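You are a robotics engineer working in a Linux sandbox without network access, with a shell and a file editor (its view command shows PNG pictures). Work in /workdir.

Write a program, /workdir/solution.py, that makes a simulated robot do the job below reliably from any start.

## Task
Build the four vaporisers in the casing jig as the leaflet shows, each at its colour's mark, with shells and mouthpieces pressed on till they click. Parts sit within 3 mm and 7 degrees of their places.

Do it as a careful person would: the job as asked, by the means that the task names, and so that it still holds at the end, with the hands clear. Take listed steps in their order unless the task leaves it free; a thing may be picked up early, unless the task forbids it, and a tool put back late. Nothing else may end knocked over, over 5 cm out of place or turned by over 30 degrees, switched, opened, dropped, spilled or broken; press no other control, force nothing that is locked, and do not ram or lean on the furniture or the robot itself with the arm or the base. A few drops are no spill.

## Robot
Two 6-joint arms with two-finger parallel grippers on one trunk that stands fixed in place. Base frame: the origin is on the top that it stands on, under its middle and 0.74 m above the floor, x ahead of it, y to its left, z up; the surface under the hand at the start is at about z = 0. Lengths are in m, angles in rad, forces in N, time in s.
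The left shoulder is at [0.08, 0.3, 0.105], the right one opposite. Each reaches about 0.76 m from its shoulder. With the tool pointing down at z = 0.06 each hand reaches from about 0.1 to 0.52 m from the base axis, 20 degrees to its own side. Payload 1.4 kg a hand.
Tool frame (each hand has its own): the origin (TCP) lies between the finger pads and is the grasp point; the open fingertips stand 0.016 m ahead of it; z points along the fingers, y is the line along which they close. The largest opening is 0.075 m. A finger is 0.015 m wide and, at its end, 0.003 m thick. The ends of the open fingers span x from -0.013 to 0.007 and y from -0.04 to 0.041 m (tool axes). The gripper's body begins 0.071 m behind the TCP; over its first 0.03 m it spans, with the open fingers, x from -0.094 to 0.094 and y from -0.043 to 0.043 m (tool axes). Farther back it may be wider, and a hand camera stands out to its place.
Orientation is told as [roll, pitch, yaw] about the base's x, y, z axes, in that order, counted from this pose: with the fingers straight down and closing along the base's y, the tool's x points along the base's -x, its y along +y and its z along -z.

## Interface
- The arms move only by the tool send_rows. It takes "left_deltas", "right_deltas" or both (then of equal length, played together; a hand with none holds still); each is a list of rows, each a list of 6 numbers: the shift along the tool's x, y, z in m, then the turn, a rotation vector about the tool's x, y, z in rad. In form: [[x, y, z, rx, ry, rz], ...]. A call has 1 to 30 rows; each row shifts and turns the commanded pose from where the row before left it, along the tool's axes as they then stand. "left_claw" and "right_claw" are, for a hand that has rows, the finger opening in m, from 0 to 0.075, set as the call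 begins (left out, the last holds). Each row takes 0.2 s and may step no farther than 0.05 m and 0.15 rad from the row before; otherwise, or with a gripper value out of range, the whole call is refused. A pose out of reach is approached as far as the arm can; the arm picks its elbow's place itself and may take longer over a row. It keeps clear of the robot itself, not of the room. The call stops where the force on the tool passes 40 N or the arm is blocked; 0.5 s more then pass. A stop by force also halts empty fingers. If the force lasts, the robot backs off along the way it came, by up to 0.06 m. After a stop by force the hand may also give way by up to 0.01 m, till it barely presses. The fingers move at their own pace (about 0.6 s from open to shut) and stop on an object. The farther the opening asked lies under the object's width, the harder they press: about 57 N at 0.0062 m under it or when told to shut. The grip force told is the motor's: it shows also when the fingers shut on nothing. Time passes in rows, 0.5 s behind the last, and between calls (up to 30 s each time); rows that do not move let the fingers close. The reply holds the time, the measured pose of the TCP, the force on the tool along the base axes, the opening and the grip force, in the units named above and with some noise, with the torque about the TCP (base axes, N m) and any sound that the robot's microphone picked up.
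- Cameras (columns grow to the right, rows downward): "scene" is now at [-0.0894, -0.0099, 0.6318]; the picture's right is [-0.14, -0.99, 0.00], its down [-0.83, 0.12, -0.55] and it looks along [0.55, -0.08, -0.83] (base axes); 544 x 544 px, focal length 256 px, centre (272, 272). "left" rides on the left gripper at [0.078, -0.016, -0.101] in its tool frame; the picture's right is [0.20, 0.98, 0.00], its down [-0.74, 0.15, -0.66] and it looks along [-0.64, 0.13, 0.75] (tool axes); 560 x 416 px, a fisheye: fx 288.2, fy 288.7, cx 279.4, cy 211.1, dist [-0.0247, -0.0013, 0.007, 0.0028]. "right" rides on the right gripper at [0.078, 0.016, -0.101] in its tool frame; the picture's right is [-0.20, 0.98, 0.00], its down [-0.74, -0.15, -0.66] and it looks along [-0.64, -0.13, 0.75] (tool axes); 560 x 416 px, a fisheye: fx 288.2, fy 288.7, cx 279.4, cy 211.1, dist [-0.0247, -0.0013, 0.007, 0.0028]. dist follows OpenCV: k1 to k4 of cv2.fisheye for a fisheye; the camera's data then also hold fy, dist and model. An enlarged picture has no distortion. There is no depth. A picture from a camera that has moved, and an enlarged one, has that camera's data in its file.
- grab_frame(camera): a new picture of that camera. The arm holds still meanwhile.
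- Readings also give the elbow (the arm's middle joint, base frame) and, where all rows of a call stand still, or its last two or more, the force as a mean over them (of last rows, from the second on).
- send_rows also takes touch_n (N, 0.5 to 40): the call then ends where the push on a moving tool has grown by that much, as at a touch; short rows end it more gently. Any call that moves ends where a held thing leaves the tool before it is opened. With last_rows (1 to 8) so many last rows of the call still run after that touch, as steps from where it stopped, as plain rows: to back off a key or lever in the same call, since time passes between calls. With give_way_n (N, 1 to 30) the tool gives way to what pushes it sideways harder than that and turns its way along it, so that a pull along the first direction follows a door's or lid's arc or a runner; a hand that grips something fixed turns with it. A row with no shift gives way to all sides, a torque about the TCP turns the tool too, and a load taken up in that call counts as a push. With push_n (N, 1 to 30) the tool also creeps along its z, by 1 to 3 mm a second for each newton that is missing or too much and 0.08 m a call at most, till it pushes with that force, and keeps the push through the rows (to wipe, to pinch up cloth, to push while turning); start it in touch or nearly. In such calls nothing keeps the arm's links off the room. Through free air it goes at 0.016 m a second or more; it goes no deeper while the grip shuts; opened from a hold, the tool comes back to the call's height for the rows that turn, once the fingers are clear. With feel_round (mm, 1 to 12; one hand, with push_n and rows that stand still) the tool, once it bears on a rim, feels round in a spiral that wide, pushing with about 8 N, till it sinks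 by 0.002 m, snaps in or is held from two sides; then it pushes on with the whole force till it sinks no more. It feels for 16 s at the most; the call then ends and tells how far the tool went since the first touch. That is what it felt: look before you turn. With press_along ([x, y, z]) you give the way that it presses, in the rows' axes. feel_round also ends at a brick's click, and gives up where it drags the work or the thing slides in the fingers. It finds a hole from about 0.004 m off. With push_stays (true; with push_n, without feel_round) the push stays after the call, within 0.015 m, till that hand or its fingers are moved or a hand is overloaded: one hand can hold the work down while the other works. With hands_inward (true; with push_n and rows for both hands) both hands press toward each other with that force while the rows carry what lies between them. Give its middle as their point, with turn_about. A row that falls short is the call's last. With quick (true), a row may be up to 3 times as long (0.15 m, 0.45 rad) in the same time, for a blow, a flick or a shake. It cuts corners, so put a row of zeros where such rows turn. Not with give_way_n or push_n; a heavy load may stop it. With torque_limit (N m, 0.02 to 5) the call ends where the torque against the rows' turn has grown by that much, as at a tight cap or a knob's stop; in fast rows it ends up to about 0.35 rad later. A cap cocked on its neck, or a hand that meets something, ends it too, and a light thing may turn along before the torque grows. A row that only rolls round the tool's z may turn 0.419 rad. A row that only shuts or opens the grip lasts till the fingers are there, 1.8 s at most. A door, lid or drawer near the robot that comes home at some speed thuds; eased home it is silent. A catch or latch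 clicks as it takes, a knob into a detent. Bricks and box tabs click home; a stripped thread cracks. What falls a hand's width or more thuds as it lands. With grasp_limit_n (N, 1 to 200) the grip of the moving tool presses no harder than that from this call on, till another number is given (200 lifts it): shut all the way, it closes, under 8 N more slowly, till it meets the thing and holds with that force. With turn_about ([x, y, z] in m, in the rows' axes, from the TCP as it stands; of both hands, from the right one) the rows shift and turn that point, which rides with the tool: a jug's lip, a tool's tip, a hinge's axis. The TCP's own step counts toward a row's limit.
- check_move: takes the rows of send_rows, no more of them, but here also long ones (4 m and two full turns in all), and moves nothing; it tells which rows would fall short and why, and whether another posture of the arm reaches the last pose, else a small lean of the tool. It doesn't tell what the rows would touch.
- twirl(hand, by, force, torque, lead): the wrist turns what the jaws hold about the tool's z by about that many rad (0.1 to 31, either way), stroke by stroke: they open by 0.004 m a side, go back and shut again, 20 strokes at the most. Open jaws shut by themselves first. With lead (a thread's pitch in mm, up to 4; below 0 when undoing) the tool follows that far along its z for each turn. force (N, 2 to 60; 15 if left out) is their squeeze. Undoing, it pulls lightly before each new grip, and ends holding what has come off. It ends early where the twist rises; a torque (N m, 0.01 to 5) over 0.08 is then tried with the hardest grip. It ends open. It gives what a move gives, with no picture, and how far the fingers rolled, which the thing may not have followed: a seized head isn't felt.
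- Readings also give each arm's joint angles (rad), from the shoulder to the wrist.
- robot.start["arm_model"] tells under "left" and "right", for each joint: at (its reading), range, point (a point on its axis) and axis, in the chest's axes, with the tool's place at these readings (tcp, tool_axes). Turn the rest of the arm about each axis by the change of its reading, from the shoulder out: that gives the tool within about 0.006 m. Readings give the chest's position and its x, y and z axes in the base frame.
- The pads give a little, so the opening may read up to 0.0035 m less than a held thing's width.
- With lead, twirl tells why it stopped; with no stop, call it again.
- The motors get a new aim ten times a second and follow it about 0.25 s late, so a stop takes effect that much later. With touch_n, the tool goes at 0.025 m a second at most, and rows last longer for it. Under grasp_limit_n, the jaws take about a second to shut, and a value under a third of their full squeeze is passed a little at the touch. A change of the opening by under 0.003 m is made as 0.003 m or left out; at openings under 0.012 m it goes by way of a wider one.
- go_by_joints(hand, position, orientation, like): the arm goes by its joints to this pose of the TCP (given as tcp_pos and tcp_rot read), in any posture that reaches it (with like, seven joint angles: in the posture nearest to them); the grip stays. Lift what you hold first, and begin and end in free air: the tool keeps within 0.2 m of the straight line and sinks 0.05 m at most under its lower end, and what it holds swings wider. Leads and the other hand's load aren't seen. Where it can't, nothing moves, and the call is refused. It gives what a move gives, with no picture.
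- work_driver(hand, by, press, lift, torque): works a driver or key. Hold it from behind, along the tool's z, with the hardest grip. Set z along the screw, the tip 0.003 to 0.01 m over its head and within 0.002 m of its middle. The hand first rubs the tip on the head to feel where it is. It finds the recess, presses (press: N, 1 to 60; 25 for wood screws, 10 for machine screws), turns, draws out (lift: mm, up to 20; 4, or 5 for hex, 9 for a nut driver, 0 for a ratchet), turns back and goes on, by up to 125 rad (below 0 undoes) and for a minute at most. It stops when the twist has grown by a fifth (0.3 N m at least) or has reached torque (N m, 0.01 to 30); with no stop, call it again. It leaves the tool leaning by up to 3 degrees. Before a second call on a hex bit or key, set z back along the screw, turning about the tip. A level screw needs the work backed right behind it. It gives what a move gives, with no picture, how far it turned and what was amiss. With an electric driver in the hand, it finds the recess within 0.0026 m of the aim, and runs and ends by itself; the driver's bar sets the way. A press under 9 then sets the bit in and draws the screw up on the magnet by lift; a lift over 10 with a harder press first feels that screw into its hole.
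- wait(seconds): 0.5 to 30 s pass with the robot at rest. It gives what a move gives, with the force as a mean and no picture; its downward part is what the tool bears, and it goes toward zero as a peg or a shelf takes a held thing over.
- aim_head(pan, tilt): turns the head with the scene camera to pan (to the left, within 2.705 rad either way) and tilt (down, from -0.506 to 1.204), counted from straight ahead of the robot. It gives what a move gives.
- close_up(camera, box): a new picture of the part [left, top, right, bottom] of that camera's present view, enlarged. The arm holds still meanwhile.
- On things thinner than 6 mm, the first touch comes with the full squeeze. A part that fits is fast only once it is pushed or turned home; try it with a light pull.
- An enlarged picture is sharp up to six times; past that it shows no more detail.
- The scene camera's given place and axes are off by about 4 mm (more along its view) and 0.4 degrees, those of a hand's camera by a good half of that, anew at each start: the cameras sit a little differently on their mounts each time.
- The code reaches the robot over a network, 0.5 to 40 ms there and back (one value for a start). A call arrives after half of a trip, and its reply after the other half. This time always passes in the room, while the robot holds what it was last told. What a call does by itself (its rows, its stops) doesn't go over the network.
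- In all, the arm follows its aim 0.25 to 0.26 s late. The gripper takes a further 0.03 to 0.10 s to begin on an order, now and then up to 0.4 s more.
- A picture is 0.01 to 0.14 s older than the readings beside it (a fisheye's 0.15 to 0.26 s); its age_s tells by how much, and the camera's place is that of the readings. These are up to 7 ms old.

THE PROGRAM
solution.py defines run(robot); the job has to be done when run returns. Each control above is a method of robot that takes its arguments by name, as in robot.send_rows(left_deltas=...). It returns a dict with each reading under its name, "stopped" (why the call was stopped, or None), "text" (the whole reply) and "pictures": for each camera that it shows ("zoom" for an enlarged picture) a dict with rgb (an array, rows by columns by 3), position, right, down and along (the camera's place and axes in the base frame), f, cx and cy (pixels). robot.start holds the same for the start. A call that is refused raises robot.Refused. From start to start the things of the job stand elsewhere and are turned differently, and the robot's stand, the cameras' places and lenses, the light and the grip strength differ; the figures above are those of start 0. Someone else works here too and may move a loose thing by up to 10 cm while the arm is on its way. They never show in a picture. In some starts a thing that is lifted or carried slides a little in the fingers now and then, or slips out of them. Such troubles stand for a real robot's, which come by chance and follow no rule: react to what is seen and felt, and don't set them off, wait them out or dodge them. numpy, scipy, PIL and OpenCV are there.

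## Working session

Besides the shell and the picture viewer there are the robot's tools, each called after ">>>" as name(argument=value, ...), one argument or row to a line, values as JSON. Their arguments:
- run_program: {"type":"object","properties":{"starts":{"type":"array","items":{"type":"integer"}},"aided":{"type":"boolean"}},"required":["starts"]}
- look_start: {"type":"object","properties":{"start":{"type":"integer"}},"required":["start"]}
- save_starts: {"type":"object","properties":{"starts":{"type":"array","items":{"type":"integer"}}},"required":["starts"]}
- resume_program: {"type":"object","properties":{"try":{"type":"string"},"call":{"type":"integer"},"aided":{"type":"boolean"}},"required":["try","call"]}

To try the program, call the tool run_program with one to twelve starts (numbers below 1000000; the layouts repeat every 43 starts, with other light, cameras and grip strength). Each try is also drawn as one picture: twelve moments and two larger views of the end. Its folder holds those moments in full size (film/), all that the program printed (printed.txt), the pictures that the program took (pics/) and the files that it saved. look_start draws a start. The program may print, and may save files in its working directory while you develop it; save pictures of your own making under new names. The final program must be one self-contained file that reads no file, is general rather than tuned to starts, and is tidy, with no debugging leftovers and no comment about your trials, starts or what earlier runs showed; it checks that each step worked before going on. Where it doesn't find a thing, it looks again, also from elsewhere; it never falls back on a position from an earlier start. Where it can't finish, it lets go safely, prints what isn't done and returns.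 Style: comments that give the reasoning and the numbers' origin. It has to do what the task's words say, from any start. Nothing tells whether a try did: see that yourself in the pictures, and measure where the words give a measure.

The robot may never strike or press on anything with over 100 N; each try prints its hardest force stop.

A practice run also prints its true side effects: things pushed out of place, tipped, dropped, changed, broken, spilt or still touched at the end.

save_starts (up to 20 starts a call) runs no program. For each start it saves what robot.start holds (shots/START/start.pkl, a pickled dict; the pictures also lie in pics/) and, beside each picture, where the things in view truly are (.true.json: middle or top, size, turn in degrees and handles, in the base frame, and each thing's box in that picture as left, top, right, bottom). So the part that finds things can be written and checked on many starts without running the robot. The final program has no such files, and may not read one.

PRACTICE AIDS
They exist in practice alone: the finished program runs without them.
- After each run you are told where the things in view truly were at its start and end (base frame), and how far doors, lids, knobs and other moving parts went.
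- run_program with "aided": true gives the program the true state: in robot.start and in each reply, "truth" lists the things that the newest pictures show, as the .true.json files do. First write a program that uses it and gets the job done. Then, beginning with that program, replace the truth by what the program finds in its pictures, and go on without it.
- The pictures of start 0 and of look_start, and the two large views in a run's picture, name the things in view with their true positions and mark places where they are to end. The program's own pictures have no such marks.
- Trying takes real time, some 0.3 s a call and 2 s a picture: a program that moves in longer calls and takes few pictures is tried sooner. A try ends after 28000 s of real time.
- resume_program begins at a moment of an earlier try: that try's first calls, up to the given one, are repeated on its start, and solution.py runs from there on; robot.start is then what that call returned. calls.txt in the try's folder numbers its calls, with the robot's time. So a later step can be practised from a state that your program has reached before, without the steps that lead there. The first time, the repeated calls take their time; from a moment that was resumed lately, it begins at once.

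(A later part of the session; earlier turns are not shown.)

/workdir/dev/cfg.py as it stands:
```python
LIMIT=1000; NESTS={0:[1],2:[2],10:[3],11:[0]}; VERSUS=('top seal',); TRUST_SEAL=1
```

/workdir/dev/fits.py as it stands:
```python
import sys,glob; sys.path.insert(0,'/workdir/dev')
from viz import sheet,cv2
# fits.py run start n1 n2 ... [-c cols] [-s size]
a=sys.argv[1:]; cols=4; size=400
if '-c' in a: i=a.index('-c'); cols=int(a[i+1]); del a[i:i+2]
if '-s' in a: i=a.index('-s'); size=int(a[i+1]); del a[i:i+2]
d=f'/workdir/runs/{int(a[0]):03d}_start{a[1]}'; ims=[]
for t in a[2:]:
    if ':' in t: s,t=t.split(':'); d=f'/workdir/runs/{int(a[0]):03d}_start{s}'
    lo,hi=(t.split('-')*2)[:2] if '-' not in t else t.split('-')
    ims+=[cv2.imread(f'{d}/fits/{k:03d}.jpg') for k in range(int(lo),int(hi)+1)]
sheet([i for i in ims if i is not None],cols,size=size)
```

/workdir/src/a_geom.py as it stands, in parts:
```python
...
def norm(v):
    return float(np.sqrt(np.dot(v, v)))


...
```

```bash
cd /workdir; cp -r src hist/src_1445; cat src/devlog.py; ls runs | tail -8; grep -nE "MOVE|REPLAN|TROUBLE|   ! |in hand|closing|width|tight" runs/016_start10/dev.txt | sed -n 1,70p | cut -c1-190
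```

```text
"""Development logging; not part of the solution."""
import os, pickle, time, re, sys, io
import numpy as np, cv2
np.set_printoptions(precision=2, suppress=True, linewidth=200)
ON=False; n=0; clock=0.0; T0=time.time(); file=None; CFG={}; calls=0; ROBOT=None
class OverTime(BaseException): pass
class Proxy:
    def __init__(s,robot): s._r=robot; s.start=robot.start; s.Refused=robot.Refused
    def __getattr__(s,name):
        f=getattr(s._r,name)
        def call(**k):
            global calls,clock
            if time.time()-T0>CFG['LIMIT']: raise OverTime()
            r=f(**k); calls+=1; clock=r.get('clock',clock); s.last=r
            return r
        return call
def begin(robot):
    global ON,file,ROBOT
    ON=True; file=open('dev.txt','w'); os.makedirs('fits',exist_ok=True)
    exec(open('/workdir/dev/cfg.py').read(),CFG); ROBOT=Proxy(robot); return ROBOT
def say(*a):
    if ON: print('%4.0f %4.0f'%(clock,time.time()-T0),*a,file=file,flush=True)
def reply(arm):
    for l in arm.reply['text'].split('\n'):
        if not re.match(r'(left|right)[_ ](tcp|ft|mean|gripper|grasp|joint|elbow)|clock|chest|head|stops so far',l): say('   !',l[:260])
    if ON: pickle.dump((calls,arm.hand,arm.aim,{k:v for k,v in arm.reply.items() if k not in('pictures','truth')}),open('replies.pkl','ab'))
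def six(d): return '(%s)mm (%s)deg'%(' '.join('%.1f'%(x*1e3) for x in d[:3]),' '.join('%.1f'%np.degrees(x) for x in d[3:]))
def registry():
    import c_parts as c
    R={k:getattr(c,k) for k in dir(c) if isinstance(getattr(c,k),(c.Shape,c.Kind))}
    for k,kind in list(R.items()):
        if isinstance(kind,c.Kind): R.update({f'{k}.{p}':s for p,s in kind.shapes.items()})
    return R
def _view(pic,gains,C):
    from d_view import View
    return View(pic,gains,C)
def dump(obj,path):
    import c_parts as c, d_view
    names={id(v):k for k,v in registry().items()}
    class P(pickle.Pickler):
        def persistent_id(s,o):
            if id(o) in names: return names[id(o)]
            if isinstance(o,Proxy): return 'ROBOT'
            if isinstance(o,c.Shape) and hasattr(o,'opening'): return 'fingers %r'%o.opening
        def reducer_override(s,o):
            if isinstance(o,d_view.View): return _view,(*o.made_of,o.C)
            if isinstance(o,d_view.Outline): return int,()
            return NotImplemented
    with open(path,'wb') as f: P(f).dump(obj)
def load(path):
    import c_parts as c
    R=registry()
    class U(pickle.Unpickler):
        def persistent_load(s,k): return ROBOT if k=='ROBOT' else c.fingers_shape(float(k.split()[1].replace('np.float64(','').strip(')'))) if k.startswith('fingers') else R[k]
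    return U(open(path,'rb')).load()
def checkpoint(tag,*state):
    if ON and CFG.get('CHECK',1) and ROBOT is not None: dump(state,'ck%04d.pkl'%calls); say('   CK',calls,tag)
def resume():
    global calls
    calls=int(re.search(r'ck(\d+)',CFG['RESUME']).group(1)); return load('/workdir/runs/'+CFG['RESUME'])
def picture(view): return np.ascontiguousarray(np.clip(view.image*125,0,255).astype('u1')[...,::-1])
def overlay(im,fits):
    for f in fits:
        if hasattr(f,'outline') and f.count:
            f.outline.move(f.T)
            for (u,v),m,g in zip(f.outline.uv,f.miss,f.found):
                cv2.circle(im,(int(u*16),int(v*16)),14,(255,0,255) if g>.5 and abs(m)<2 else (0,255,255),-1,cv2.LINE_AA,4)
    return im
def fit(view,fits,tag):
    global n
    if not ON: return
    fits=fits if isinstance(fits,(list,tuple)) else [fits]
    im=overlay(picture(view),fits)
    n+=1; cv2.putText(im,'%d %s %.0fs'%(n,tag,clock),(4,16),0,0.5,(255,255,255),1,cv2.LINE_AA)
    cv2.imwrite('fits/%03d.jpg'%n,im,[1,88])
    dump((tag,view,fits),'fits/%03d.pkl'%n)
    say('   #%d'%n,tag,' '.join('sup %.2f n %d'%(f.support,f.count) for f in fits))
def scene(view,parts,*more):
    if not ON: return
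    global n
    from d_view import Outline,inv
    im=picture(view)
    for p in parts:
        if p.T is not None:
            for u,v in Outline(view,p.shape,inv(view.C)@p.T,most=60).uv: cv2.circle(im,(int(u*16),int(v*16)),14,(255,0,255),-1,cv2.LINE_AA,4)
    n+=1; cv2.imwrite('fits/%03d.jpg'%n,im,[1,88]); dump(('scene',view,parts,*more),'fits/%03d.pkl'%n)
    say('   #%d scene; missing'%n,[p.name for p in parts if p.T is None])
def start_number(): return int(re.search(r'start(\d+)',os.getcwd()).group(1))
def choose(job): return [job.nests[k] for k in CFG.get('NESTS',{}).get(start_number(),range(4))]
def truth(name=''):
    """aided runs: what the newest pictures show"""
    return [(t['name'],t['centre'],t.get('tilt'),t.get('yaw')) for t in ROBOT.last.get('truth') or [] if name in t['name']][:2]
def own(A,B):
    """B seen from A, in A's axes"""
    from a_geom import gap,turn6
    return six(turn6(A[:3,:3].T)@gap(A,B))
def move(m,tag):
    say(tag,m.part.name,m.arm.hand,"cost %.1f width %.0f height %.0f lean %.0f"%(m.cost,m.width*1e3,m.height*1e3,np.degrees(np.arccos(np.clip(-m.G[2,2],-1,1)))),"final" if m.rest is None else "via tilt %.0f at %s"%(np.degrees(np.arccos(np.clip(m.target[2,2],-1,1))),(m.rest[:2,3]*1e3).round()))
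def trouble(t,job):
    import traceback
    say('TROUBLE',t)
    if type(t).__name__!='Trouble': say(traceback.format_exc())
def versus(arm,tag):
    """aided: the held part as reckoned, and truly"""
    from a_geom import apply
    if arm.held.kind.name not in CFG.get('VERSUS',()): return
    T=arm.tool@arm.in_hand; c=apply(T,arm.held.shape.centre); v=arm.look(apply(T,arm.held.shape.corners),0.02); fit(v,[],tag)
    t=min(ROBOT.last.get('truth') or [],key=lambda t:np.linalg.norm(np.array(t['centre'])-c),default=None)
    if t: say('   versus',tag,(c*1e3).round(1),'tilt %.1f'%np.degrees(np.arccos(T[2,2])),'true',t['centre'],t.get('tilt'))
015_start0
015_start1
015_start3
015_start5
016_start0
016_start10
016_start11
016_start2
55:  90  163 MOVE purple end cap left cost -0.2 width 24 height 8 lean 6 final
58: 103  175    closing (0.6 0.2 -0.5)mm (0.1 0.0 0.1)deg [-2.  -0.3 -0.6]
59: 104  176    width 22.4 of 24.0 52.5 [ 1.77 -0.17  0.5 ]
60: 106  179    in hand (-0.7 0.3 -0.9)mm (0.0 0.5 0.2)deg step (-0.7 0.3 -0.9)mm (0.0 0.5 0.2)deg
65: 110  188    in hand (-0.8 0.3 -0.7)mm (-0.3 -0.3 0.1)deg step (-0.1 0.1 0.1)mm (-0.3 -0.7 -0.1)deg
68: 112  191    in hand (-0.8 0.3 -0.7)mm (-0.3 -0.5 0.1)deg step (0.0 -0.0 0.0)mm (-0.0 -0.2 -0.0)deg
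87: 129  231 MOVE core right cost 0.0 width 18 height 57 lean 12 final
91: 146  246    closing (0.6 -0.2 0.1)mm (0.0 0.2 0.0)deg [-1.   0.1  0.3]
92: 147  247    width 17.5 of 18.4 52.3 [-0.79 -1.07 -0.47]
93: 149  251    tight 0.73 0.62 loose 0.74 0.63
94: 149  251    in hand (-1.3 -0.9 -0.0)mm (1.0 0.3 -0.2)deg step (-1.3 -0.9 -0.0)mm (1.0 0.3 -0.2)deg
99: 153  259    tight 0.62 0.47 loose 0.62 0.48
100: 153  259    in hand (-0.8 -1.1 -0.3)mm (1.2 0.5 0.3)deg step (0.5 -0.2 -0.2)mm (0.3 0.2 0.4)deg
104: 155  263    tight 0.55 0.34 loose 0.60 0.38
105: 155  263    in hand (3.0 -0.6 -1.4)mm (0.9 4.2 0.6)deg step (3.8 0.5 -1.1)mm (-0.3 3.6 0.4)deg
112: 160  271    tight 0.62 0.43 loose 0.66 0.44
113: 160  271    in hand (-0.5 -0.5 -0.3)mm (0.7 0.8 -0.1)deg step (-3.5 0.0 1.1)mm (-0.2 -3.4 -0.7)deg
120: 164  279    tight 0.61 0.44 loose 0.60 0.44
121: 164  279    in hand (-1.4 -0.6 -0.1)mm (0.8 0.0 -0.2)deg step (-0.9 -0.1 0.2)mm (0.0 -0.8 -0.1)deg
145: 184  310 MOVE purple shell left cost 6.0 width 38 height 66 lean 78 via tilt 90 at [415. 362.]
148: 194  316    closing (-0.0 -0.3 -0.2)mm (0.1 0.2 -0.2)deg [1.6 0.5 1.8]
149: 195  317    width 36.9 of 38.0 52.0 [ 0.41 -0.16  0.55]
150: 196  320    in hand (-1.5 1.0 -0.7)mm (0.3 0.4 -0.9)deg step (-1.5 1.0 -0.7)mm (0.3 0.4 -0.9)deg
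153: 198  323    in hand (-1.4 1.0 -0.9)mm (0.3 0.5 -0.9)deg step (0.1 -0.0 -0.1)mm (0.0 0.0 -0.0)deg
161: 206  334 MOVE purple shell left cost 2.6 width 38 height 60 lean 54 via tilt 0 at [ 190. -110.]
164: 212  339    closing (0.1 0.1 -0.4)mm (-0.2 0.0 -0.2)deg [ 1.2 -3.5  3.7]
165: 212  340    width 36.9 of 38.0 52.4 [ 1.25 -0.9   1.67]
166: 214  342    in hand (0.6 -0.3 -2.5)mm (-0.0 -0.8 0.5)deg step (0.6 -0.3 -2.5)mm (-0.0 -0.8 0.5)deg
169: 224  354    tight 0.55 0.45 loose 0.89 0.83
170: 224  354    in hand (0.0 0.0 0.0)mm (0.0 0.0 0.0)deg step (18.8 1.8 23.4)mm (-1.2 25.2 -1.2)deg
172: 224  356 REPLAN purple shell left cost 2.0 width 38 height 0 lean 30 via tilt 0 at [ 190. -110.]
174: 227  360    in hand (0.2 -0.2 -1.3)mm (0.1 -0.4 0.1)deg step (0.2 -0.2 -1.3)mm (0.1 -0.4 0.1)deg
190: 238  375 MOVE purple shell left cost 5.4 width 38 height 60 lean 96 via tilt 90 at [222. -92.]
193: 246  379    closing (0.2 0.4 -0.4)mm (0.1 0.2 -0.3)deg [-0.7  2.1  0.5]
194: 247  380    width 36.9 of 38.0 52.3 [-0.14  0.79  0.14]
195: 248  383    in hand (0.8 -0.4 -0.5)mm (-0.2 0.1 0.6)deg step (0.8 -0.4 -0.5)mm (-0.2 0.1 0.6)deg
198: 255  390    in hand (0.7 -0.3 2.2)mm (0.0 0.4 0.5)deg step (-0.1 0.1 2.6)mm (0.3 0.4 -0.0)deg
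201: 255  390    ! stopped in row 1 (left hand): the held thing left the tool; the commanded pose is now the measured one
202: 255  390 TROUBLE the purple shell slipped out of the left hand
210: 260  402 MOVE purple shell right cost 2.6 width 38 height 60 lean 60 via tilt 0 at [ 175. -170.]
213: 273  410    closing (-0.7 -0.7 0.2)mm (0.0 0.1 0.4)deg [ 0.7  1.2 -0.1]
214: 274  411    width 36.9 of 38.0 52.1 [-0.61 -0.69  3.38]
215: 276  414    in hand (0.3 -0.3 -0.4)mm (-0.1 -0.0 0.1)deg step (0.3 -0.3 -0.4)mm (-0.1 -0.0 0.1)deg
218: 282  420    ! right hand out of reach, approached as far as the arm can: row 20 (row 20: the arm would meet the robot's body; short by 0.004 m and 0.017 rad)
219: 282  420 TROUBLE the right arm stopped on its way: out of reach
220: 282  422 REPLAN purple shell right cost 1.9 width 38 height 0 lean 60 via tilt 0 at [ 175. -170.]
222: 284  423    ! right hand out of reach, approached as far as the arm can: row 1 (row 1: the arm would meet the robot's body; short by 0.013 m and 0.07 rad)
223: 284  423 TROUBLE the right arm stopped on its way: out of reach
224: 284  425 REPLAN purple shell right cost 1.9 width 38 height 0 lean 60 via tilt 0 at [ 175. -170.]
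226: 286  426    ! right hand out of reach, approached as far as the arm can: row 1 (row 1: the arm would meet the robot's body; short by 0.012 m and 0.07 rad)
227: 286  426 TROUBLE the right arm stopped on its way: out of reach
228: 286  428 REPLAN purple shell right cost 1.9 width 38 height 0 lean 60 via tilt 0 at [ 175. -170.]
230: 289  430    ! right hand out of reach, approached as far as the arm can: row 1 (row 1: the arm would meet the robot's body; short by 0.012 m and 0.07 rad)
231: 289  430 TROUBLE the right arm stopped on its way: out of reach
232: 290  431    ! right hand out of reach, approached as far as the arm can: row 3 (row 3: the arm would meet the robot's body; short by 0.004 m and 0.0 rad)
241: 300  445 MOVE purple shell right cost 0.3 width 24 height 60 lean 12 final
244: 309  450    closing (-0.1 -0.1 0.4)mm (-0.1 -0.1 0.1)deg [ 0.7 -0.5  0.8]
245: 310  451    width 22.8 of 24.0 52.4 [ 0.02 -0.26  0.5 ]
246: 312  454    in hand (-0.5 0.3 -0.5)mm (-0.5 -0.2 0.1)deg step (-0.5 0.3 -0.5)mm (-0.5 -0.2 0.1)deg
251: 314  459    in hand (-0.3 0.5 -0.1)mm (-0.7 0.2 0.1)deg step (0.2 0.2 0.4)mm (-0.2 0.4 0.0)deg
256: 316  462    in hand (-0.5 0.6 -0.2)mm (-0.8 0.0 -0.4)deg step (-0.1 0.1 -0.1)mm (-0.1 -0.2 -0.6)deg
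267: 326  473    in hand (0.2 0.4 -0.5)mm (-0.6 0.4 0.2)deg step (0.6 -0.1 -0.3)mm (0.3 0.4 0.6)deg
280: 338  485    ! heard: snap
292: 347  502 MOVE top seal right cost 1.4 width 10 height 10 lean 6 final
295: 359  509    closing (0.2 -0.0 -0.3)mm (0.0 -0.1 -0.0)deg [ 0.4 -0.2  0. ]
296: 362  510    width 6.8 of 9.6 13.8 [ 0.   -0.05  0.16]
297: 363  512    in hand (-0.0 0.0 -1.0)mm (0.1 1.3 -0.0)deg step (-0.0 0.0 -1.0)mm (0.1 1.3 -0.0)deg
302: 367  517    in hand (0.5 0.2 -0.2)mm (0.1 1.8 -0.3)deg step (0.5 0.2 0.8)mm (-0.0 0.5 -0.3)deg
306: 369  520    tight 0.53 0.34 loose 0.70 0.48
307: 369  520    in hand (0.0 0.0 0.0)mm (0.0 0.0 0.0)deg step (-15.0 3.1 20.8)mm (-0.5 -37.0 -1.8)deg
```

```bash
cd /workdir; grep -nE "MOVE|REPLAN|TROUBLE|   ! |in hand|tight|carry" runs/016_start11/dev.txt | cut -c1-150 | sed -n 1,75p; sed -n 166,202p runs/016_start10/dev.txt | cut -c1-170
```

```text
55:  88  160 MOVE red end cap left cost -0.2 width 24 height 8 lean 0 final
63:  98  175 MOVE red end cap left cost 1.8 width 20 height 14 lean 6 final
66: 106  183 MOVE red end cap left cost -0.2 width 24 height 8 lean 0 final
71: 118  197    in hand (0.4 0.2 -0.5)mm (-0.2 4.6 -0.2)deg step (0.4 0.2 -0.5)mm (-0.2 4.6 -0.2)deg
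73: 118  197    carry 15 rows, top 110
76: 122  204    in hand (0.6 0.1 -0.7)mm (-0.1 5.3 -0.1)deg step (0.1 -0.0 -0.2)mm (0.1 0.7 0.1)deg
79: 123  208    in hand (0.4 0.2 -0.5)mm (-0.3 5.2 -0.0)deg step (-0.1 0.1 0.1)mm (-0.2 -0.1 0.1)deg
91: 132  222 TROUBLE the red end cap is not seen in its place
101: 142  244 MOVE core left cost 0.0 width 18 height 57 lean 12 final
107: 156  259    in hand (-0.5 0.8 -0.4)mm (-0.8 0.3 0.5)deg step (-0.5 0.8 -0.4)mm (-0.8 0.3 0.5)deg
109: 156  259    carry 7 rows, top 136
112: 159  264    in hand (-0.4 0.4 -0.5)mm (-0.3 0.3 1.2)deg step (0.1 -0.4 -0.1)mm (0.5 0.1 0.7)deg
116: 160  269    tight 0.73 0.46 loose 0.74 0.51
117: 160  269    in hand (-0.3 0.3 -0.5)mm (-0.3 0.4 0.8)deg step (0.1 -0.1 -0.0)mm (0.0 0.0 -0.4)deg
142: 181  303 MOVE red shell left cost 3.2 width 38 height 66 lean 54 via tilt 0 at [415. 235.]
147: 195  315    tight 0.73 0.54 loose 0.95 0.83
148: 195  315    in hand (0.0 0.0 0.0)mm (0.0 0.0 0.0)deg step (17.2 0.6 23.7)mm (-0.2 23.4 -0.5)deg
150: 195  317 REPLAN red shell left cost 2.0 width 38 height 0 lean 31 via tilt 0 at [385. 190.]
151: 195  317    carry 13 rows, top 174
152: 201  325    in hand (-0.6 0.1 1.2)mm (-0.1 0.1 -0.1)deg step (-0.6 0.1 1.2)mm (-0.1 0.1 -0.1)deg
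170: 214  346 MOVE red shell right cost 3.2 width 38 height 60 lean 54 via tilt 0 at [310.  40.]
175: 230  358    in hand (-1.3 1.4 -0.3)mm (-0.9 0.1 -1.2)deg step (-1.3 1.4 -0.3)mm (-0.9 0.1 -1.2)deg
177: 230  358    carry 22 rows, top 151
178: 236  365    in hand (-1.8 0.8 0.0)mm (-0.6 -1.5 -0.8)deg step (-0.5 -0.6 0.3)mm (0.2 -1.6 0.4)deg
189: 247  381 MOVE red shell left cost 0.5 width 24 height 60 lean 12 final
194: 263  392    in hand (-1.2 0.0 -0.3)mm (0.1 -0.2 -0.0)deg step (-1.2 0.0 -0.3)mm (0.1 -0.2 -0.0)deg
196: 263  392    carry 16 rows, top 216
199: 267  397    in hand (-1.3 0.0 -0.2)mm (0.0 -0.2 -0.6)deg step (-0.1 -0.0 0.1)mm (-0.1 0.0 -0.6)deg
204: 268  401    in hand (-1.2 -0.0 -0.2)mm (0.1 -0.2 -0.1)deg step (0.1 -0.0 -0.0)mm (0.1 0.0 0.4)deg
215: 278  411    in hand (-0.8 0.0 -0.6)mm (0.1 -0.0 0.1)deg step (0.4 0.0 -0.3)mm (-0.1 0.2 0.2)deg
228: 291  423    ! heard: snap
240: 299  440 MOVE top seal left cost 1.5 width 10 height 10 lean 12 final
245: 315  452    tight 0.64 0.50 loose 0.71 0.54
246: 315  452    in hand (0.8 -0.9 -0.9)mm (2.0 2.2 -1.4)deg step (0.8 -0.9 -0.9)mm (2.0 2.2 -1.4)deg
248: 315  452    carry 16 rows, top 218
251: 319  459    tight 0.60 0.44 loose 0.67 0.42
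252: 319  459    in hand (1.2 0.8 -1.2)mm (-1.6 3.1 1.2)deg step (0.4 1.7 -0.3)mm (-3.6 1.0 2.7)deg
256: 321  462    tight 0.60 0.41 loose 0.57 0.40
257: 321  462    in hand (3.4 -1.0 -3.8)mm (3.1 1.3 0.2)deg step (2.2 -1.8 -2.6)mm (4.7 -1.8 -1.2)deg
277: 336  489 MOVE red mouthpiece right cost 7.5 width 38 height 9 lean 120 via tilt 111 at [ 132. -462.]
282: 350  498    in hand (-1.1 -0.1 -0.1)mm (-0.4 -1.0 1.1)deg step (-1.1 -0.1 -0.1)mm (-0.4 -1.0 1.1)deg
284: 350  504    carry 17 rows, top 170
285: 359  511    in hand (-1.1 -0.2 -0.1)mm (-0.5 -1.0 1.0)deg step (-0.0 -0.0 0.0)mm (-0.0 0.0 -0.1)deg
293: 367  522 MOVE red mouthpiece right cost 4.3 width 38 height 9 lean 72 via tilt 24 at [379. 186.]
298: 381  532    in hand (-0.6 -0.2 0.3)mm (-0.2 -0.3 0.5)deg step (-0.6 -0.2 0.3)mm (-0.2 -0.3 0.5)deg
300: 381  533    carry 25 rows, top 210
301: 388  539    in hand (-0.7 -0.1 0.3)mm (-0.4 -0.3 0.4)deg step (-0.0 0.1 -0.0)mm (-0.2 -0.0 -0.1)deg
311: 397  547 MOVE red mouthpiece left cost 0.2 width 10 height 26 lean 12 final
316: 411  557    in hand (-0.6 0.0 0.8)mm (-0.0 -0.6 -0.2)deg step (-0.6 0.0 0.8)mm (-0.0 -0.6 -0.2)deg
318: 411  557    carry 8 rows, top 194
321: 413  560    in hand (-0.6 -0.1 1.0)mm (0.3 -0.1 -0.7)deg step (0.0 -0.1 0.2)mm (0.3 0.5 -0.5)deg
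325: 415  562    in hand (-0.5 -0.3 0.8)mm (0.6 -0.1 -0.3)deg step (0.1 -0.2 -0.2)mm (0.2 -0.0 0.4)deg
337: 424  571    ! heard: snap
 214  342    in hand (0.6 -0.3 -2.5)mm (-0.0 -0.8 0.5)deg step (0.6 -0.3 -2.5)mm (-0.0 -0.8 0.5)deg
 214  342    #37 held sup 0.81 n 249
 214  344    carry 34 rows, top 176
 224  354    tight 0.55 0.45 loose 0.89 0.83
 224  354    in hand (0.0 0.0 0.0)mm (0.0 0.0 0.0)deg step (18.8 1.8 23.4)mm (-1.2 25.2 -1.2)deg
 224  354    #38 held sup 0.89 n 252
 224  356 REPLAN purple shell left cost 2.0 width 38 height 0 lean 30 via tilt 0 at [ 190. -110.]
 224  356    carry 4 rows, top 108
 227  360    in hand (0.2 -0.2 -1.3)mm (0.1 -0.4 0.1)deg step (0.2 -0.2 -1.3)mm (0.1 -0.4 0.1)deg
 227  360    #39 held sup 0.93 n 221
 227  360    CK 157 over place purple shell
 230  362       sink 2.0 (-0.3 0.9 -2.9)mm (0.1 -0.1 0.0)deg [ 0.1 -0.5  0.1]
 231  363       sink 3.5 (-0.5 1.2 -4.2)mm (0.1 -0.1 -0.1)deg [ 0.   0.3 -0.2]
 232  363       sink 5.0 (-0.6 1.1 -5.6)mm (0.1 -0.1 -0.1)deg [0.5 0.3 0.7]
 232  364       sink 6.5 (-0.7 1.2 -7.0)mm (0.1 -0.1 -0.1)deg [ 1.2  0.4 -0.3]
 233  365       sink 8.0 (-0.6 1.1 -7.5)mm (0.1 -0.1 -0.1)deg [ 0.4 -0.4  2. ]
 234  365       sink 9.5 (-0.3 1.2 -7.8)mm (0.2 -0.5 -0.2)deg [-0.2  1.1  2.3]
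 235  367       sink 11.0 (0.4 1.6 -8.0)mm (0.1 -0.9 -0.1)deg [-1.4 -1.5  4.1]
 238  370    #40 purple shell sup 0.33 n 119
 238  370    sharp 0.29 surprise 1.5 (-3.1 2.0 -0.0)mm (0.4 -0.6 -0.1)deg
 238  371 found purple shell [ 208. -108.   12.] tilt 90 
 238  371    #41 scene; missing []
 238  373    #42 purple shell sup 0.98 n 212
 238  373    sharp 0.83 surprise 0.6 (0.2 -0.1 -0.4)mm (0.1 0.0 0.1)deg
 238  375 MOVE purple shell left cost 5.4 width 38 height 60 lean 96 via tilt 90 at [222. -92.]
 243  378    #43 purple shell sup 0.98 n 298
 243  378    sharp 0.89 surprise 0.9 (-0.5 0.0 -0.7)mm (-0.3 -0.1 -0.1)deg
 246  379    closing (0.2 0.4 -0.4)mm (0.1 0.2 -0.3)deg [-0.7  2.1  0.5]
 247  380    width 36.9 of 38.0 52.3 [-0.14  0.79  0.14]
 248  383    in hand (0.8 -0.4 -0.5)mm (-0.2 0.1 0.6)deg step (0.8 -0.4 -0.5)mm (-0.2 0.1 0.6)deg
 248  383    #44 held sup 0.95 n 263
 248  383    carry 27 rows, top 106
 255  390    in hand (0.7 -0.3 2.2)mm (0.0 0.4 0.5)deg step (-0.1 0.1 2.6)mm (0.3 0.4 -0.0)deg
 255  390    #45 held sup 0.97 n 266
 255  390    CK 180 over place purple shell
 255  390    ! stopped in row 1 (left hand): the held thing left the tool; the commanded pose is now the measured one
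 255  390 TROUBLE the purple shell slipped out of the left hand
```

```bash
cd /workdir; python3 dev/fits.py 016 10 36-42 45 -c 4 -s 400; grep -n "sink" runs/016_start11/dev.txt | sed -n 18,40p | cut -c1-120
```

```text
157: 205  330       sink 5.0 (-1.0 0.7 -5.2)mm (0.0 0.1 0.0)deg [ 0.6 -0.2 -0.1]
158: 206  331       sink 6.5 (-1.2 1.0 -5.9)mm (-0.1 0.1 -0.0)deg [-0.2  0.1  0.2]
159: 207  332       sink 8.0 (-1.2 0.1 -8.1)mm (0.0 -0.0 0.0)deg [1.  0.4 0.3]
160: 208  333       sink 9.5 (-0.5 0.3 -9.4)mm (-0.1 -0.0 -0.0)deg [-1.2  0.4  0.1]
161: 209  334       sink 11.0 (-0.6 0.5 -10.9)mm (-0.1 -0.0 -0.0)deg [0.1 0.1 0.2]
162: 210  334       sink 12.5 (-0.8 0.3 -12.0)mm (-0.1 -0.0 -0.0)deg [0.8 0.5 1.3]
163: 210  335       sink 14.0 (-1.1 -0.2 -11.9)mm (-0.4 -0.0 0.1)deg [1.5 3.  5.4]
181: 239  370       sink 2.0 (0.0 -0.3 -1.8)mm (0.0 -0.1 -0.0)deg [-0.4 -1.  -0.2]
182: 240  370       sink 3.5 (0.0 -0.5 -3.2)mm (0.0 -0.1 -0.0)deg [-0.3 -0.7  0.4]
183: 241  371       sink 5.0 (-0.1 -0.6 -4.2)mm (0.3 0.1 -0.0)deg [ 0.7 -0.6  1.1]
184: 242  372       sink 6.5 (-0.2 -0.5 -4.2)mm (0.4 0.3 -0.1)deg [ 0.6 -0.4  1.7]
185: 243  373       sink 8.0 (-0.0 -0.5 -4.2)mm (0.7 0.7 -0.1)deg [-1.8 -0.8  2.3]
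186: 244  374       sink 9.5 (-0.4 -0.5 -4.4)mm (1.1 0.7 -0.1)deg [ 0.5 -0.2  5.4]
209: 273  405       sink 3.0 (0.5 1.1 -2.5)mm (0.2 0.1 0.2)deg [ 0.7 -1.   0.5]
210: 274  406       sink 4.5 (0.9 1.3 -4.0)mm (0.2 0.1 0.2)deg [ 0.4 -0.4  0.2]
211: 275  407       sink 6.0 (1.3 0.8 -5.4)mm (0.1 0.0 0.2)deg [ 0.3 -1.2  1.3]
212: 276  408       sink 7.5 (1.6 -0.4 -7.3)mm (-0.1 -0.0 0.0)deg [ 0.5 -0.4  0.6]
219: 283  415       sink 3.0 (0.8 -0.3 -2.0)mm (0.1 -0.1 0.1)deg [-0.5  0.1  0.2]
220: 284  416       sink 4.5 (0.8 -0.5 -3.5)mm (0.1 -0.1 0.1)deg [-0.7 -1.3  0.1]
221: 284  417       sink 6.0 (-0.0 -1.0 -5.6)mm (-0.0 -0.2 0.1)deg [ 0.2 -0.5  0.7]
222: 285  418       sink 8.0 (0.2 -0.3 -8.0)mm (-0.1 -0.2 0.1)deg [ 0.8 -1.2  0.1]
223: 286  419       sink 10.0 (0.5 -0.3 -9.1)mm (-0.1 -0.2 0.1)deg [ 0.3 -1.5  1.2]
224: 287  420       sink 12.0 (0.6 0.2 -9.5)mm (-0.2 -0.3 0.1)deg [ 0.4 -0.6  5.2]
```

View /tmp/m.png

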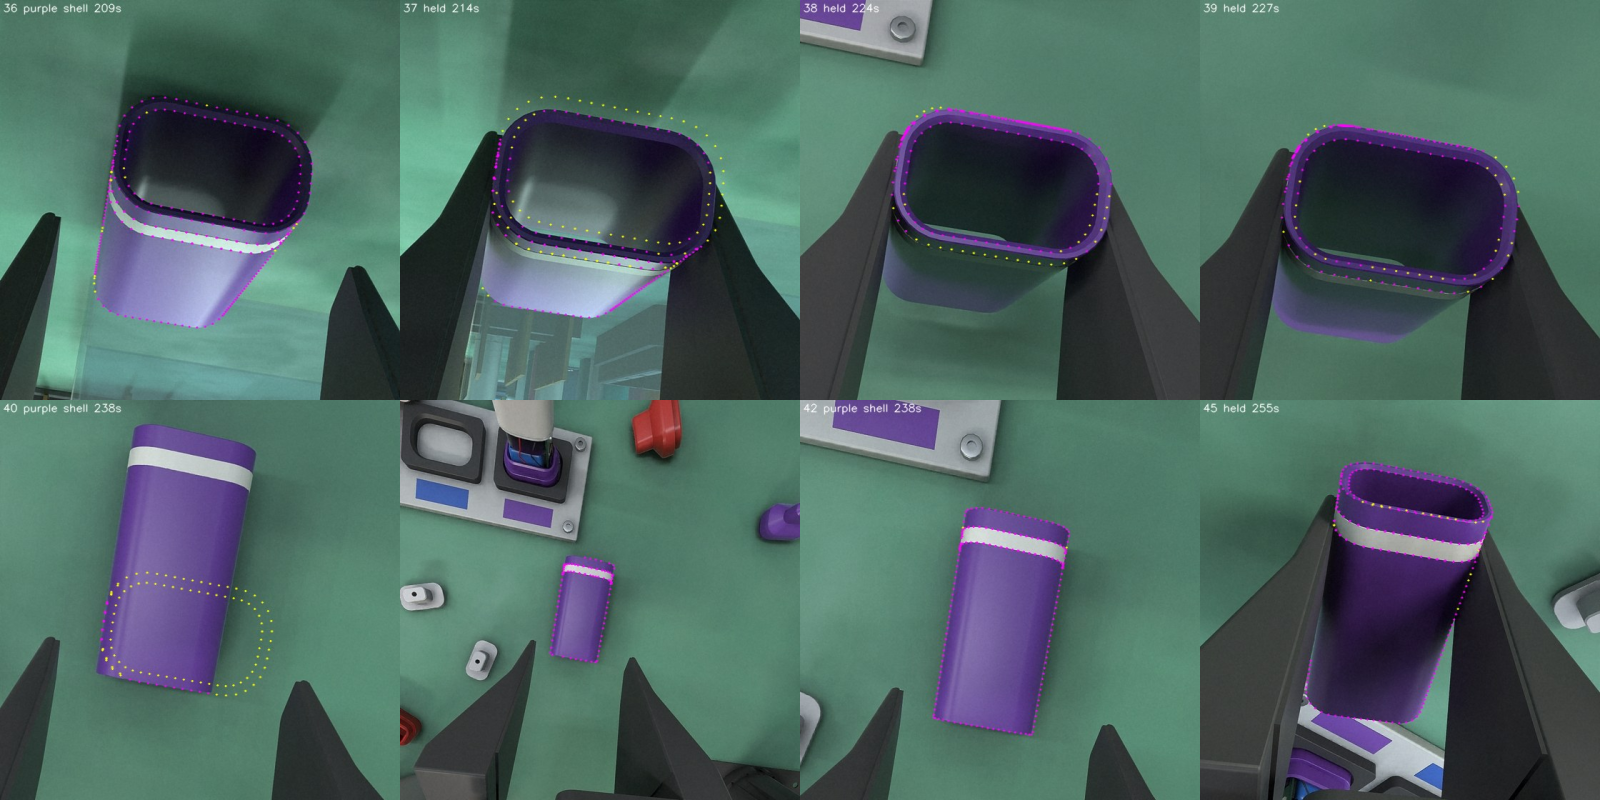

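```bash
cd /workdir; cat dev/obs.py dev/fits.py dev/refit.py 2>/dev/null | head -80; for r in runs/01[0-6]_*; do echo $r $(ls $r/fits/*.pkl 2>/dev/null | wc -l) $(grep -cE "#[0-9]+ (held|aim)" $r/dev.txt); done; du -sh runs; df -h . | tail -1
```

```text
import sys,glob,re; sys.path[:0]=['/workdir/dev','/workdir/src']
import devlog as dev
def tagged(runs,pat):
    """(file,tag,view,fits) of the fits whose log line matches"""
    for r in runs:
        for d in sorted(glob.glob(f'/workdir/runs/{r:03d}_start*')):
            try: L=open(d+'/dev.txt').read().split('\n')
            except OSError: continue
            part=''
            for l in L:
                m=re.search(r'MOVE (.*?) (left|right)',l)
                if m: part=m.group(1)
                m=re.search(r'#(\d+) (.*?) sup',l)
                if m and re.search(pat,part+'|'+m.group(2)):
                    f=f'{d}/fits/{int(m.group(1)):03d}.pkl'
                    yield (f[14:],*dev.load(f))
import sys,glob; sys.path.insert(0,'/workdir/dev')
from viz import sheet,cv2
# fits.py run start n1 n2 ... [-c cols] [-s size]
a=sys.argv[1:]; cols=4; size=400
if '-c' in a: i=a.index('-c'); cols=int(a[i+1]); del a[i:i+2]
if '-s' in a: i=a.index('-s'); size=int(a[i+1]); del a[i:i+2]
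d=f'/workdir/runs/{int(a[0]):03d}_start{a[1]}'; ims=[]
for t in a[2:]:
    if ':' in t: s,t=t.split(':'); d=f'/workdir/runs/{int(a[0]):03d}_start{s}'
    lo,hi=(t.split('-')*2)[:2] if '-' not in t else t.split('-')
    ims+=[cv2.imread(f'{d}/fits/{k:03d}.jpg') for k in range(int(lo),int(hi)+1)]
sheet([i for i in ims if i is not None],cols,size=size)
import sys; sys.path[:0]=['/workdir/dev','/workdir/src']
from obs import *
from shapefit import *
def gather(runs,pat,k=0,minsup=0.6):
    obs=[];cols={}
    for f,tag,view,fits in tagged(runs,pat):
        F=fits[k]
        if F.support<minsup: continue
        obs.append(dict(view=view,T=F.T,guess=F.args[2],prior=F.args[3],others=F.args[4])); cols[id(view)]=int(F.args[1].paints[0])
    return obs,cols
def cap(p,paint):
    S=(p['sl'],p['sw'],p['sr']); B=(p['L'],p['W'],p['R'])
    return Shape([Piece(paint,ring(0,*inset(B,p['cb'])),ring(p['cbh'],*B),ring(p['h'],*B)),
      Piece(paint, ring(p['h'], *S), ring(p['H']-p['ch'], *S), ring(p['H'], *inset(S, p['cw']))), hollow(paint, p['H'], p['hl'], p['hw'], p['hr'],deep=p['deep'])])
def seal(p,_=None):
    boss=(p['bl'],p['bw'],p['br'])
    return Shape([block(WHITE, 0, p['t'], p['L'], p['W'], p['R']), Piece(WHITE, ring(p['t'], *boss), ring(p['H']-0.5, *boss), ring(p['H'], *inset(boss, 0.5))),hollow(BLACK, p['H'], p['d'],p['d'],p['d']/2-.03)], spacing=1.5 * MM)
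if __name__=='__main__':
    if 'cap' in sys.argv:
        obs,cols=gather([11,14],r'end cap\|.*(end cap|held)')
        p=dict(L=38,W=24,R=9,cb=0.8,cbh=0.8,h=10,sl=33.7,sw=19.5,sr=7,H=17,ch=1.2,cw=1.2,hl=28.4,hw=13.5,hr=1.8,deep=1.3)
        refine_shape(cap,p,[k for k in p if k not in('L','W')],obs,iters=4,cols=cols,sig=1.)
    if 'seal' in sys.argv:
        obs,cols=gather([11,14],r'seal\|top seal')
        p=dict(L=32,W=18.3,R=6.6,t=3,bl=15.9,bw=9.4,br=2.9,H=14,d=3.3)
        refine_shape(seal,p,[k for k in p],obs,iters=4,sig=1.)
runs/010_start0 17 0
runs/010_start2 17 0
runs/011_start0 60 24
runs/011_start10 72 36
runs/011_start11 78 36
runs/011_start2 50 20
runs/012_start2 0 0
runs/013_start2 0 0
runs/014_start0 62 30
runs/014_start10 70 38
runs/014_start11 67 38
runs/014_start2 40 22
runs/015_start0 49 12
runs/015_start1 37 8
runs/015_start3 32 6
runs/015_start5 29 5
runs/016_start0 61 23
runs/016_start10 69 26
runs/016_start11 73 24
runs/016_start2 73 27
3.0G	runs
/dev/vda        252G  4.8G   77G   6% /
```

```bash
cd /workdir; grep -H "in hand" runs/01[0-6]_*/dev.txt | python3 -c "
import sys,re,numpy as np
for l in sys.stdin:
    v=[np.array(list(map(float,x.split()))) for x in re.findall(r'\(([-\d. ]+)\)',l)]
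    if any(np.linalg.norm(a)>(3.2 if i%2==0 else 6) for i,a in enumerate(v)): print(l.strip()[5:170])
"
```

```text
011_start0/dev.txt: 228  363    in hand (0.4 3.5 -0.1)mm (-4.6 1.2 0.5)deg sd (0.5 0.1 0.7)mm (0.4 1.0 0.4)deg
011_start0/dev.txt: 231  368    in hand (1.6 0.2 -3.3)mm (-1.2 -1.2 -2.1)deg sd (0.6 0.2 0.7)mm (0.6 1.5 0.7)deg
011_start0/dev.txt: 308  491    in hand (3.9 -0.2 1.2)mm (0.2 2.4 0.0)deg sd (0.3 0.1 0.6)mm (1.1 0.5 0.5)deg
011_start10/dev.txt: 203  346    in hand (5.7 1.4 6.5)mm (-1.0 6.8 -0.5)deg sd (0.6 0.7 0.4)mm (0.5 0.6 0.3)deg
011_start10/dev.txt: 274  441    in hand (0.2 -3.3 -0.1)mm (4.3 1.6 -0.5)deg sd (0.5 0.1 0.7)mm (0.5 1.1 0.4)deg
011_start10/dev.txt: 279  452    in hand (3.4 0.7 1.2)mm (-0.5 2.6 0.7)deg sd (0.2 0.1 0.3)mm (0.3 0.7 0.3)deg
011_start10/dev.txt: 280  455    in hand (2.7 1.8 0.8)mm (-1.2 1.6 0.7)deg sd (0.3 0.1 0.4)mm (0.3 0.6 0.3)deg
011_start10/dev.txt: 314  510    in hand (1.0 -0.3 4.3)mm (0.0 -0.7 0.6)deg sd (0.2 0.1 0.3)mm (0.2 0.3 0.3)deg
011_start11/dev.txt: 255  402    in hand (3.4 -0.3 -4.0)mm (-0.2 2.9 0.4)deg sd (0.6 0.1 0.7)mm (0.6 1.5 0.7)deg
011_start11/dev.txt: 258  408    in hand (4.0 0.0 0.9)mm (0.0 2.3 0.3)deg sd (0.2 0.1 0.3)mm (0.3 0.8 0.3)deg
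011_start11/dev.txt: 328  530    in hand (3.4 -0.3 1.0)mm (0.9 -1.6 0.4)deg sd (0.1 0.1 0.2)mm (0.9 0.2 0.3)deg
011_start11/dev.txt: 352  560    in hand (3.0 -0.1 3.8)mm (0.3 0.2 -0.7)deg sd (0.1 0.1 0.2)mm (0.2 0.3 0.3)deg
014_start0/dev.txt: 192  309    in hand (-7.1 -0.8 0.2)mm (1.0 -8.8 -0.9)deg
014_start0/dev.txt: 200  323    in hand (7.1 0.8 -0.2)mm (-1.1 8.8 1.0)deg
014_start0/dev.txt: 328  504    in hand (-23.5 0.7 12.0)mm (-3.9 -17.9 1.6)deg
014_start0/dev.txt: 338  518    in hand (21.1 -1.2 -20.3)mm (2.8 10.8 -1.0)deg
014_start0/dev.txt: 346  533    in hand (2.6 0.8 5.1)mm (-0.9 13.7 1.5)deg
014_start0/dev.txt: 355  550    in hand (-15.4 1.3 16.3)mm (0.9 -20.1 -0.1)deg
014_start0/dev.txt: 365  563    in hand (3.6 1.8 0.1)mm (-3.6 -4.6 2.2)deg
014_start10/dev.txt: 368  544    in hand (9.0 0.3 -5.4)mm (-1.4 0.2 -1.6)deg
014_start10/dev.txt: 376  556    in hand (4.7 3.1 -6.2)mm (-3.3 7.4 0.8)deg
014_start10/dev.txt: 383  570    in hand (9.2 0.1 -2.7)mm (4.4 38.0 -1.3)deg
014_start10/dev.txt: 395  589    in hand (22.4 -0.5 -17.3)mm (-1.2 12.5 -0.4)deg
014_start10/dev.txt: 406  603    in hand (13.7 1.0 8.8)mm (2.1 9.0 1.0)deg
014_start11/dev.txt: 227  367    in hand (6.5 -0.7 16.6)mm (-0.1 13.8 1.3)deg
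014_start11/dev.txt: 341  526    in hand (-5.8 2.7 4.4)mm (-4.4 -13.4 0.1)deg
014_start11/dev.txt: 346  533    in hand (-0.8 -0.4 0.3)mm (0.7 -10.9 3.0)deg
014_start11/dev.txt: 347  536    in hand (5.4 0.5 5.8)mm (0.9 -4.8 0.5)deg
014_start11/dev.txt: 357  549    in hand (1.2 0.4 -9.3)mm (-0.1 -3.6 1.8)deg
014_start11/dev.txt: 366  562    in hand (5.1 -1.5 -9.5)mm (1.9 12.6 -2.5)deg
014_start11/dev.txt: 374  577    in hand (-7.1 -2.2 -2.9)mm (-5.7 11.1 -3.6)deg
014_start11/dev.txt: 384  595    in hand (6.0 0.2 5.0)mm (5.6 20.4 -0.0)deg
016_start0/dev.txt: 246  380    in hand (0.0 0.0 0.0)mm (0.0 0.0 0.0)deg step (6.6 2.2 -7.8)mm (-2.2 5.5 2.0)deg
016_start0/dev.txt: 351  508    in hand (-0.2 -0.2 3.3)mm (0.1 -6.2 0.8)deg step (-0.3 0.0 2.6)mm (-0.1 -6.0 0.4)deg
016_start10/dev.txt: 155  263    in hand (3.0 -0.6 -1.4)mm (0.9 4.2 0.6)deg step (3.8 0.5 -1.1)mm (-0.3 3.6 0.4)deg
016_start10/dev.txt: 160  271    in hand (-0.5 -0.5 -0.3)mm (0.7 0.8 -0.1)deg step (-3.5 0.0 1.1)mm (-0.2 -3.4 -0.7)deg
016_start10/dev.txt: 224  354    in hand (0.0 0.0 0.0)mm (0.0 0.0 0.0)deg step (18.8 1.8 23.4)mm (-1.2 25.2 -1.2)deg
016_start10/dev.txt: 369  520    in hand (0.0 0.0 0.0)mm (0.0 0.0 0.0)deg step (-15.0 3.1 20.8)mm (-0.5 -37.0 -1.8)deg
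016_start11/dev.txt: 195  315    in hand (0.0 0.0 0.0)mm (0.0 0.0 0.0)deg step (17.2 0.6 23.7)mm (-0.2 23.4 -0.5)deg
016_start11/dev.txt: 321  462    in hand (3.4 -1.0 -3.8)mm (3.1 1.3 0.2)deg step (2.2 -1.8 -2.6)mm (4.7 -1.8 -1.2)deg
```

```bash
cd /workdir; grep -hE "built \(" runs/016_*/dev.txt | cut -c12-230; ls runs/016_start0 | head -30; sed -n '/MOVE.*shell.*final/,/TROUBLE/p' runs/016_start2/dev.txt | cut -c1-150 | tail -42
```

```text
  built (0.6 0.1 -0.4)mm (-0.2 0.1 -0.5)deg mark 0.00 [('yellow end cap', [0.253, -0.029, 0.015], 0, -91.0)]
  built (0.7 -0.4 0.4)mm (0.2 -0.1 -0.6)deg mark 0.22 [('padded core', [0.332, 0.035, 0.028], 67, -4.0), ('padded core', [0.253, -0.03, 0.049], 0, -91.0)]
  built (-0.4 0.1 -0.9)mm (0.0 0.5 0.3)deg mark 0.00 [('yellow shell', [0.253, -0.029, 0.053], 0, -91.0)]
  built (-0.1 -0.3 1.5)mm (-0.7 0.3 0.3)deg mark 0.00 [('top seal', [0.253, -0.028, 0.087], 0, 90.0), ('top seal', [0.155, -0.162, 0.007], 0, -119.0)]
  built (-0.9 -0.0 -0.8)mm (0.1 0.0 -0.1)deg mark 0.00 [('yellow mouthpiece', [0.253, -0.029, 0.1], 0, 90.0)]
  built (-1.8 -1.1 1.5)mm (-0.8 -0.2 0.2)deg mark 0.00 [('purple end cap', [0.303, -0.053, 0.015], 0, -90.0)]
  built (1.0 0.8 0.3)mm (0.4 0.3 0.4)deg mark 0.22 [('padded core', [0.368, 0.142, 0.04], 0, -96.0), ('padded core', [0.072, 0.156, 0.04], 0, 133.0)]
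  built (1.4 1.3 -1.5)mm (-0.1 -0.7 -0.0)deg mark 0.00 []
  built (1.4 0.8 -0.0)mm (0.2 0.1 -2.2)deg mark 0.00 [('top seal', [0.303, -0.053, 0.087], 0, -92.0), ('top seal', [0.432, -0.149, 0.007], 0, 89.0)]
  built (1.0 0.7 -1.4)mm (-0.2 0.2 -0.8)deg mark 0.00 []
  built (-1.4 -0.5 1.0)mm (-0.0 -0.4 1.2)deg mark 0.00 [('red end cap', [0.253, 0.083, 0.015], 0, 91.0)]
  built (0.3 0.0 -0.4)mm (-0.1 0.3 0.8)deg mark 0.00 [('red end cap', [0.253, 0.083, 0.015], 0, 91.0)]
  built (-0.3 0.3 0.1)mm (0.5 -0.4 -0.2)deg mark 0.22 [('padded core', [0.253, 0.084, 0.049], 0, -88.0), ('padded core', [0.378, -0.279, 0.04], 0, -88.0)]
  built (-0.3 -0.2 -1.1)mm (0.0 0.6 0.1)deg mark 0.00 [('red shell', [0.253, 0.083, 0.053], 0, 91.0)]
  built (0.3 -0.5 0.5)mm (0.1 -0.4 -0.3)deg mark 0.00 [('top seal', [0.097, 0.062, 0.007], 0, 79.0), ('top seal', [0.286, -0.407, 0.007], 0, -67.0)]
  built (0.6 -0.2 -1.2)mm (-0.0 -0.3 0.0)deg mark 0.00 [('red mouthpiece', [0.253, 0.083, 0.1], 0, 91.0)]
  built (-0.0 0.4 -0.5)mm (0.0 0.2 0.5)deg mark 0.00 [('blue end cap', [0.303, 0.009, 0.015], 0, 90.0)]
  built (-0.7 -2.4 0.7)mm (-2.2 2.2 0.8)deg mark 0.19 [('padded core', [0.303, 0.009, 0.049], 0, -89.0), ('padded core', [0.368, -0.003, 0.04], 0, -170.0)]
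  built (0.1 -0.3 0.2)mm (-2.3 1.2 -0.3)deg mark -0.93 [('padded core', [0.337, 0.045, 0.016], 82, 24.0), ('padded core', [0.368, -0.003, 0.04], 0, -170.0)]
  built (-2.2 -3.1 0.0)mm (-1.6 3.0 1.4)deg mark -0.77 [('padded core', [0.337, 0.045, 0.016], 82, 24.0), ('padded core', [0.368, -0.003, 0.04], 0, -170.0)]
  built (0.5 -0.6 -0.5)mm (0.3 0.0 0.6)deg mark 0.00 [('blue end cap', [0.303, 0.009, 0.015], 0, 91.0)]
  built (-0.5 0.2 1.1)mm (-0.0 0.6 0.9)deg mark 0.16 [('padded core', [0.337, 0.045, 0.016], 82, 24.0), ('padded core', [0.368, -0.003, 0.04], 0, -170.0)]
  built (-0.1 0.1 -1.0)mm (-0.1 0.5 0.0)deg mark 0.00 []
  built (-0.3 0.2 0.3)mm (-0.1 0.4 -0.9)deg mark 0.00 [('top seal', [0.357, 0.058, 0.007], 0, 40.0), ('top seal', [0.303, 0.008, 0.087], 0, 90.0)]
  built (-0.5 0.2 -0.7)mm (-0.3 0.1 -1.0)deg mark 0.00 []
calls.txt
ck0043.pkl
ck0053.pkl
ck0068.pkl
ck0079.pkl
ck0089.pkl
ck0110.pkl
ck0121.pkl
ck0129.pkl
ck0155.pkl
ck0166.pkl
ck0176.pkl
ck0179.pkl
ck0195.pkl
ck0230.pkl
ck0241.pkl
ck0251.pkl
ck0268.pkl
ck0290.pkl
ck0301.pkl
dev.txt
film
film.png
fits
pics
printed.txt
replies.pkl
solution.py
 407  564    #67 blue mouthpiece sup 0.90 n 208
 407  564    sharp 0.73 surprise 1.4 (2.1 0.0 -0.8)mm (-0.1 0.1 0.2)deg
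 407  565 MOVE blue mouthpiece right cost 0.1 width 10 height 26 lean 12 final
 412  569    #68 blue mouthpiece sup 0.93 n 226
 412  569    sharp 0.79 surprise 1.2 (0.1 1.1 -0.7)mm (0.1 0.0 -0.1)deg
 415  570    closing (0.2 0.2 -0.3)mm (-0.1 0.2 -0.1)deg [0.  0.7 0.1]
 416  571    width 9.7 of 10.4 57.7 [0.37 0.35 2.42]
 417  573    in hand (-0.2 -0.4 0.5)mm (0.5 -0.8 0.3)deg step (-0.2 -0.4 0.5)mm (0.5 -0.8 0.3)deg
 417  573    #69 held sup 0.94 n 189
 417  573    carry 11 rows, top 198
 421  575    CK 330 hover blue mouthpiece
 421  576    jig (-0.6 0.3 0.1)mm (-0.1 -0.0 0.1)deg sd (0.1 0.2 0.4)mm (0.1 0.2 0.0)deg
 421  577    in hand (-0.2 -0.2 0.5)mm (0.1 -0.8 0.4)deg step (0.0 0.2 -0.0)mm (-0.3 0.1 0.1)deg
 421  577    base (0.1 0.1 -0.7)mm (-0.6 0.3 -2.2)deg
 421  577    #70 aim sup 0.98 n 337 sup 0.88 n 185 sup 0.94 n 253
 422  579    jig (-0.2 0.2 0.2)mm (-0.1 -0.0 0.0)deg sd (0.1 0.2 0.4)mm (0.1 0.2 0.0)deg
 422  580    tight 0.54 0.37 loose 0.81 0.55
 422  580    in hand (0.0 0.0 0.0)mm (0.0 0.0 0.0)deg step (1.4 0.2 0.3)mm (-0.4 5.3 0.5)deg
 422  580    base (-0.0 0.0 -0.4)mm (-0.6 0.1 -1.3)deg
 422  580    #71 aim sup 0.98 n 347 sup 0.81 n 183 sup 0.84 n 190
 424  581    peck 0 (-0.4 -0.4 6.5)mm (-0.2 0.3 -0.6)deg [1.6 1.4 0.7]
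 425  582       sink 3.0 (0.1 -0.7 -3.5)mm (-0.4 -0.2 -0.5)deg [0.4 1.5 1. ]
 426  583       sink 4.5 (0.5 -0.7 -4.5)mm (-0.3 -0.2 -0.6)deg [1.1 1.7 0.9]
 427  583       sink 6.0 (0.1 -0.8 -6.1)mm (-0.3 -0.3 -0.6)deg [0.2 1.1 0.7]
 428  584       sink 8.0 (0.3 -0.6 -7.3)mm (-0.3 -0.3 -0.5)deg [2.1 0.8 5. ]
 428  584    lowered True lip 5.0 (-0.7 -0.5 -0.3)mm (-0.3 0.3 -0.5)deg [2.1 0.8 5. ]
 429  586       press (-0.2 -1.5 -1.3)mm (0.0 0.0 0.0)deg [0.4 1.1 7.4] []
 430  587       press (-0.1 -2.4 -1.9)mm (0.0 0.0 0.0)deg [ 1.1  0.9 10.8] []
 432  588       press (-0.3 -2.6 -2.9)mm (0.0 0.0 0.0)deg [ 1.2  0.3 13.3] []
 433  590       press (-0.1 -3.9 -4.0)mm (0.0 0.0 0.0)deg [ 0.1 -1.5 18.1] []
 434  592    ! heard: snap
 434  592       press (-2.4 -6.3 -5.8)mm (0.0 0.0 0.0)deg [ 0.4  0.1 22.5] ['snap']
 438  597    jig (0.8 -0.6 0.2)mm (0.0 -0.0 -0.1)deg sd (0.1 0.3 0.4)mm (0.1 0.2 0.0)deg
 438  597    #72 built sup 0.97 n 358 sup 0.90 n 220
 438  597    built (-0.5 0.2 -0.7)mm (-0.3 0.1 -1.0)deg mark 0.00 []
 438  597    CK 347 built blue mouthpiece
 443  605 jig support 0.9893850162565847
 443  605 rack 0.9271924842896705 (0.7 0.1 -0.1)mm (0.0 -0.0 0.0)deg
 443  606 leaflet 0.9523809523809523 (4.0 0.6 0.2)mm (0.0 -0.0 -0.1)deg
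 443  606 lid 0.9665551839464883 (1.0 2.5 0.1)mm (0.0 -0.0 -0.1)deg
 443  606    #73 scene; missing []
 443  606    CK 358 stock
```

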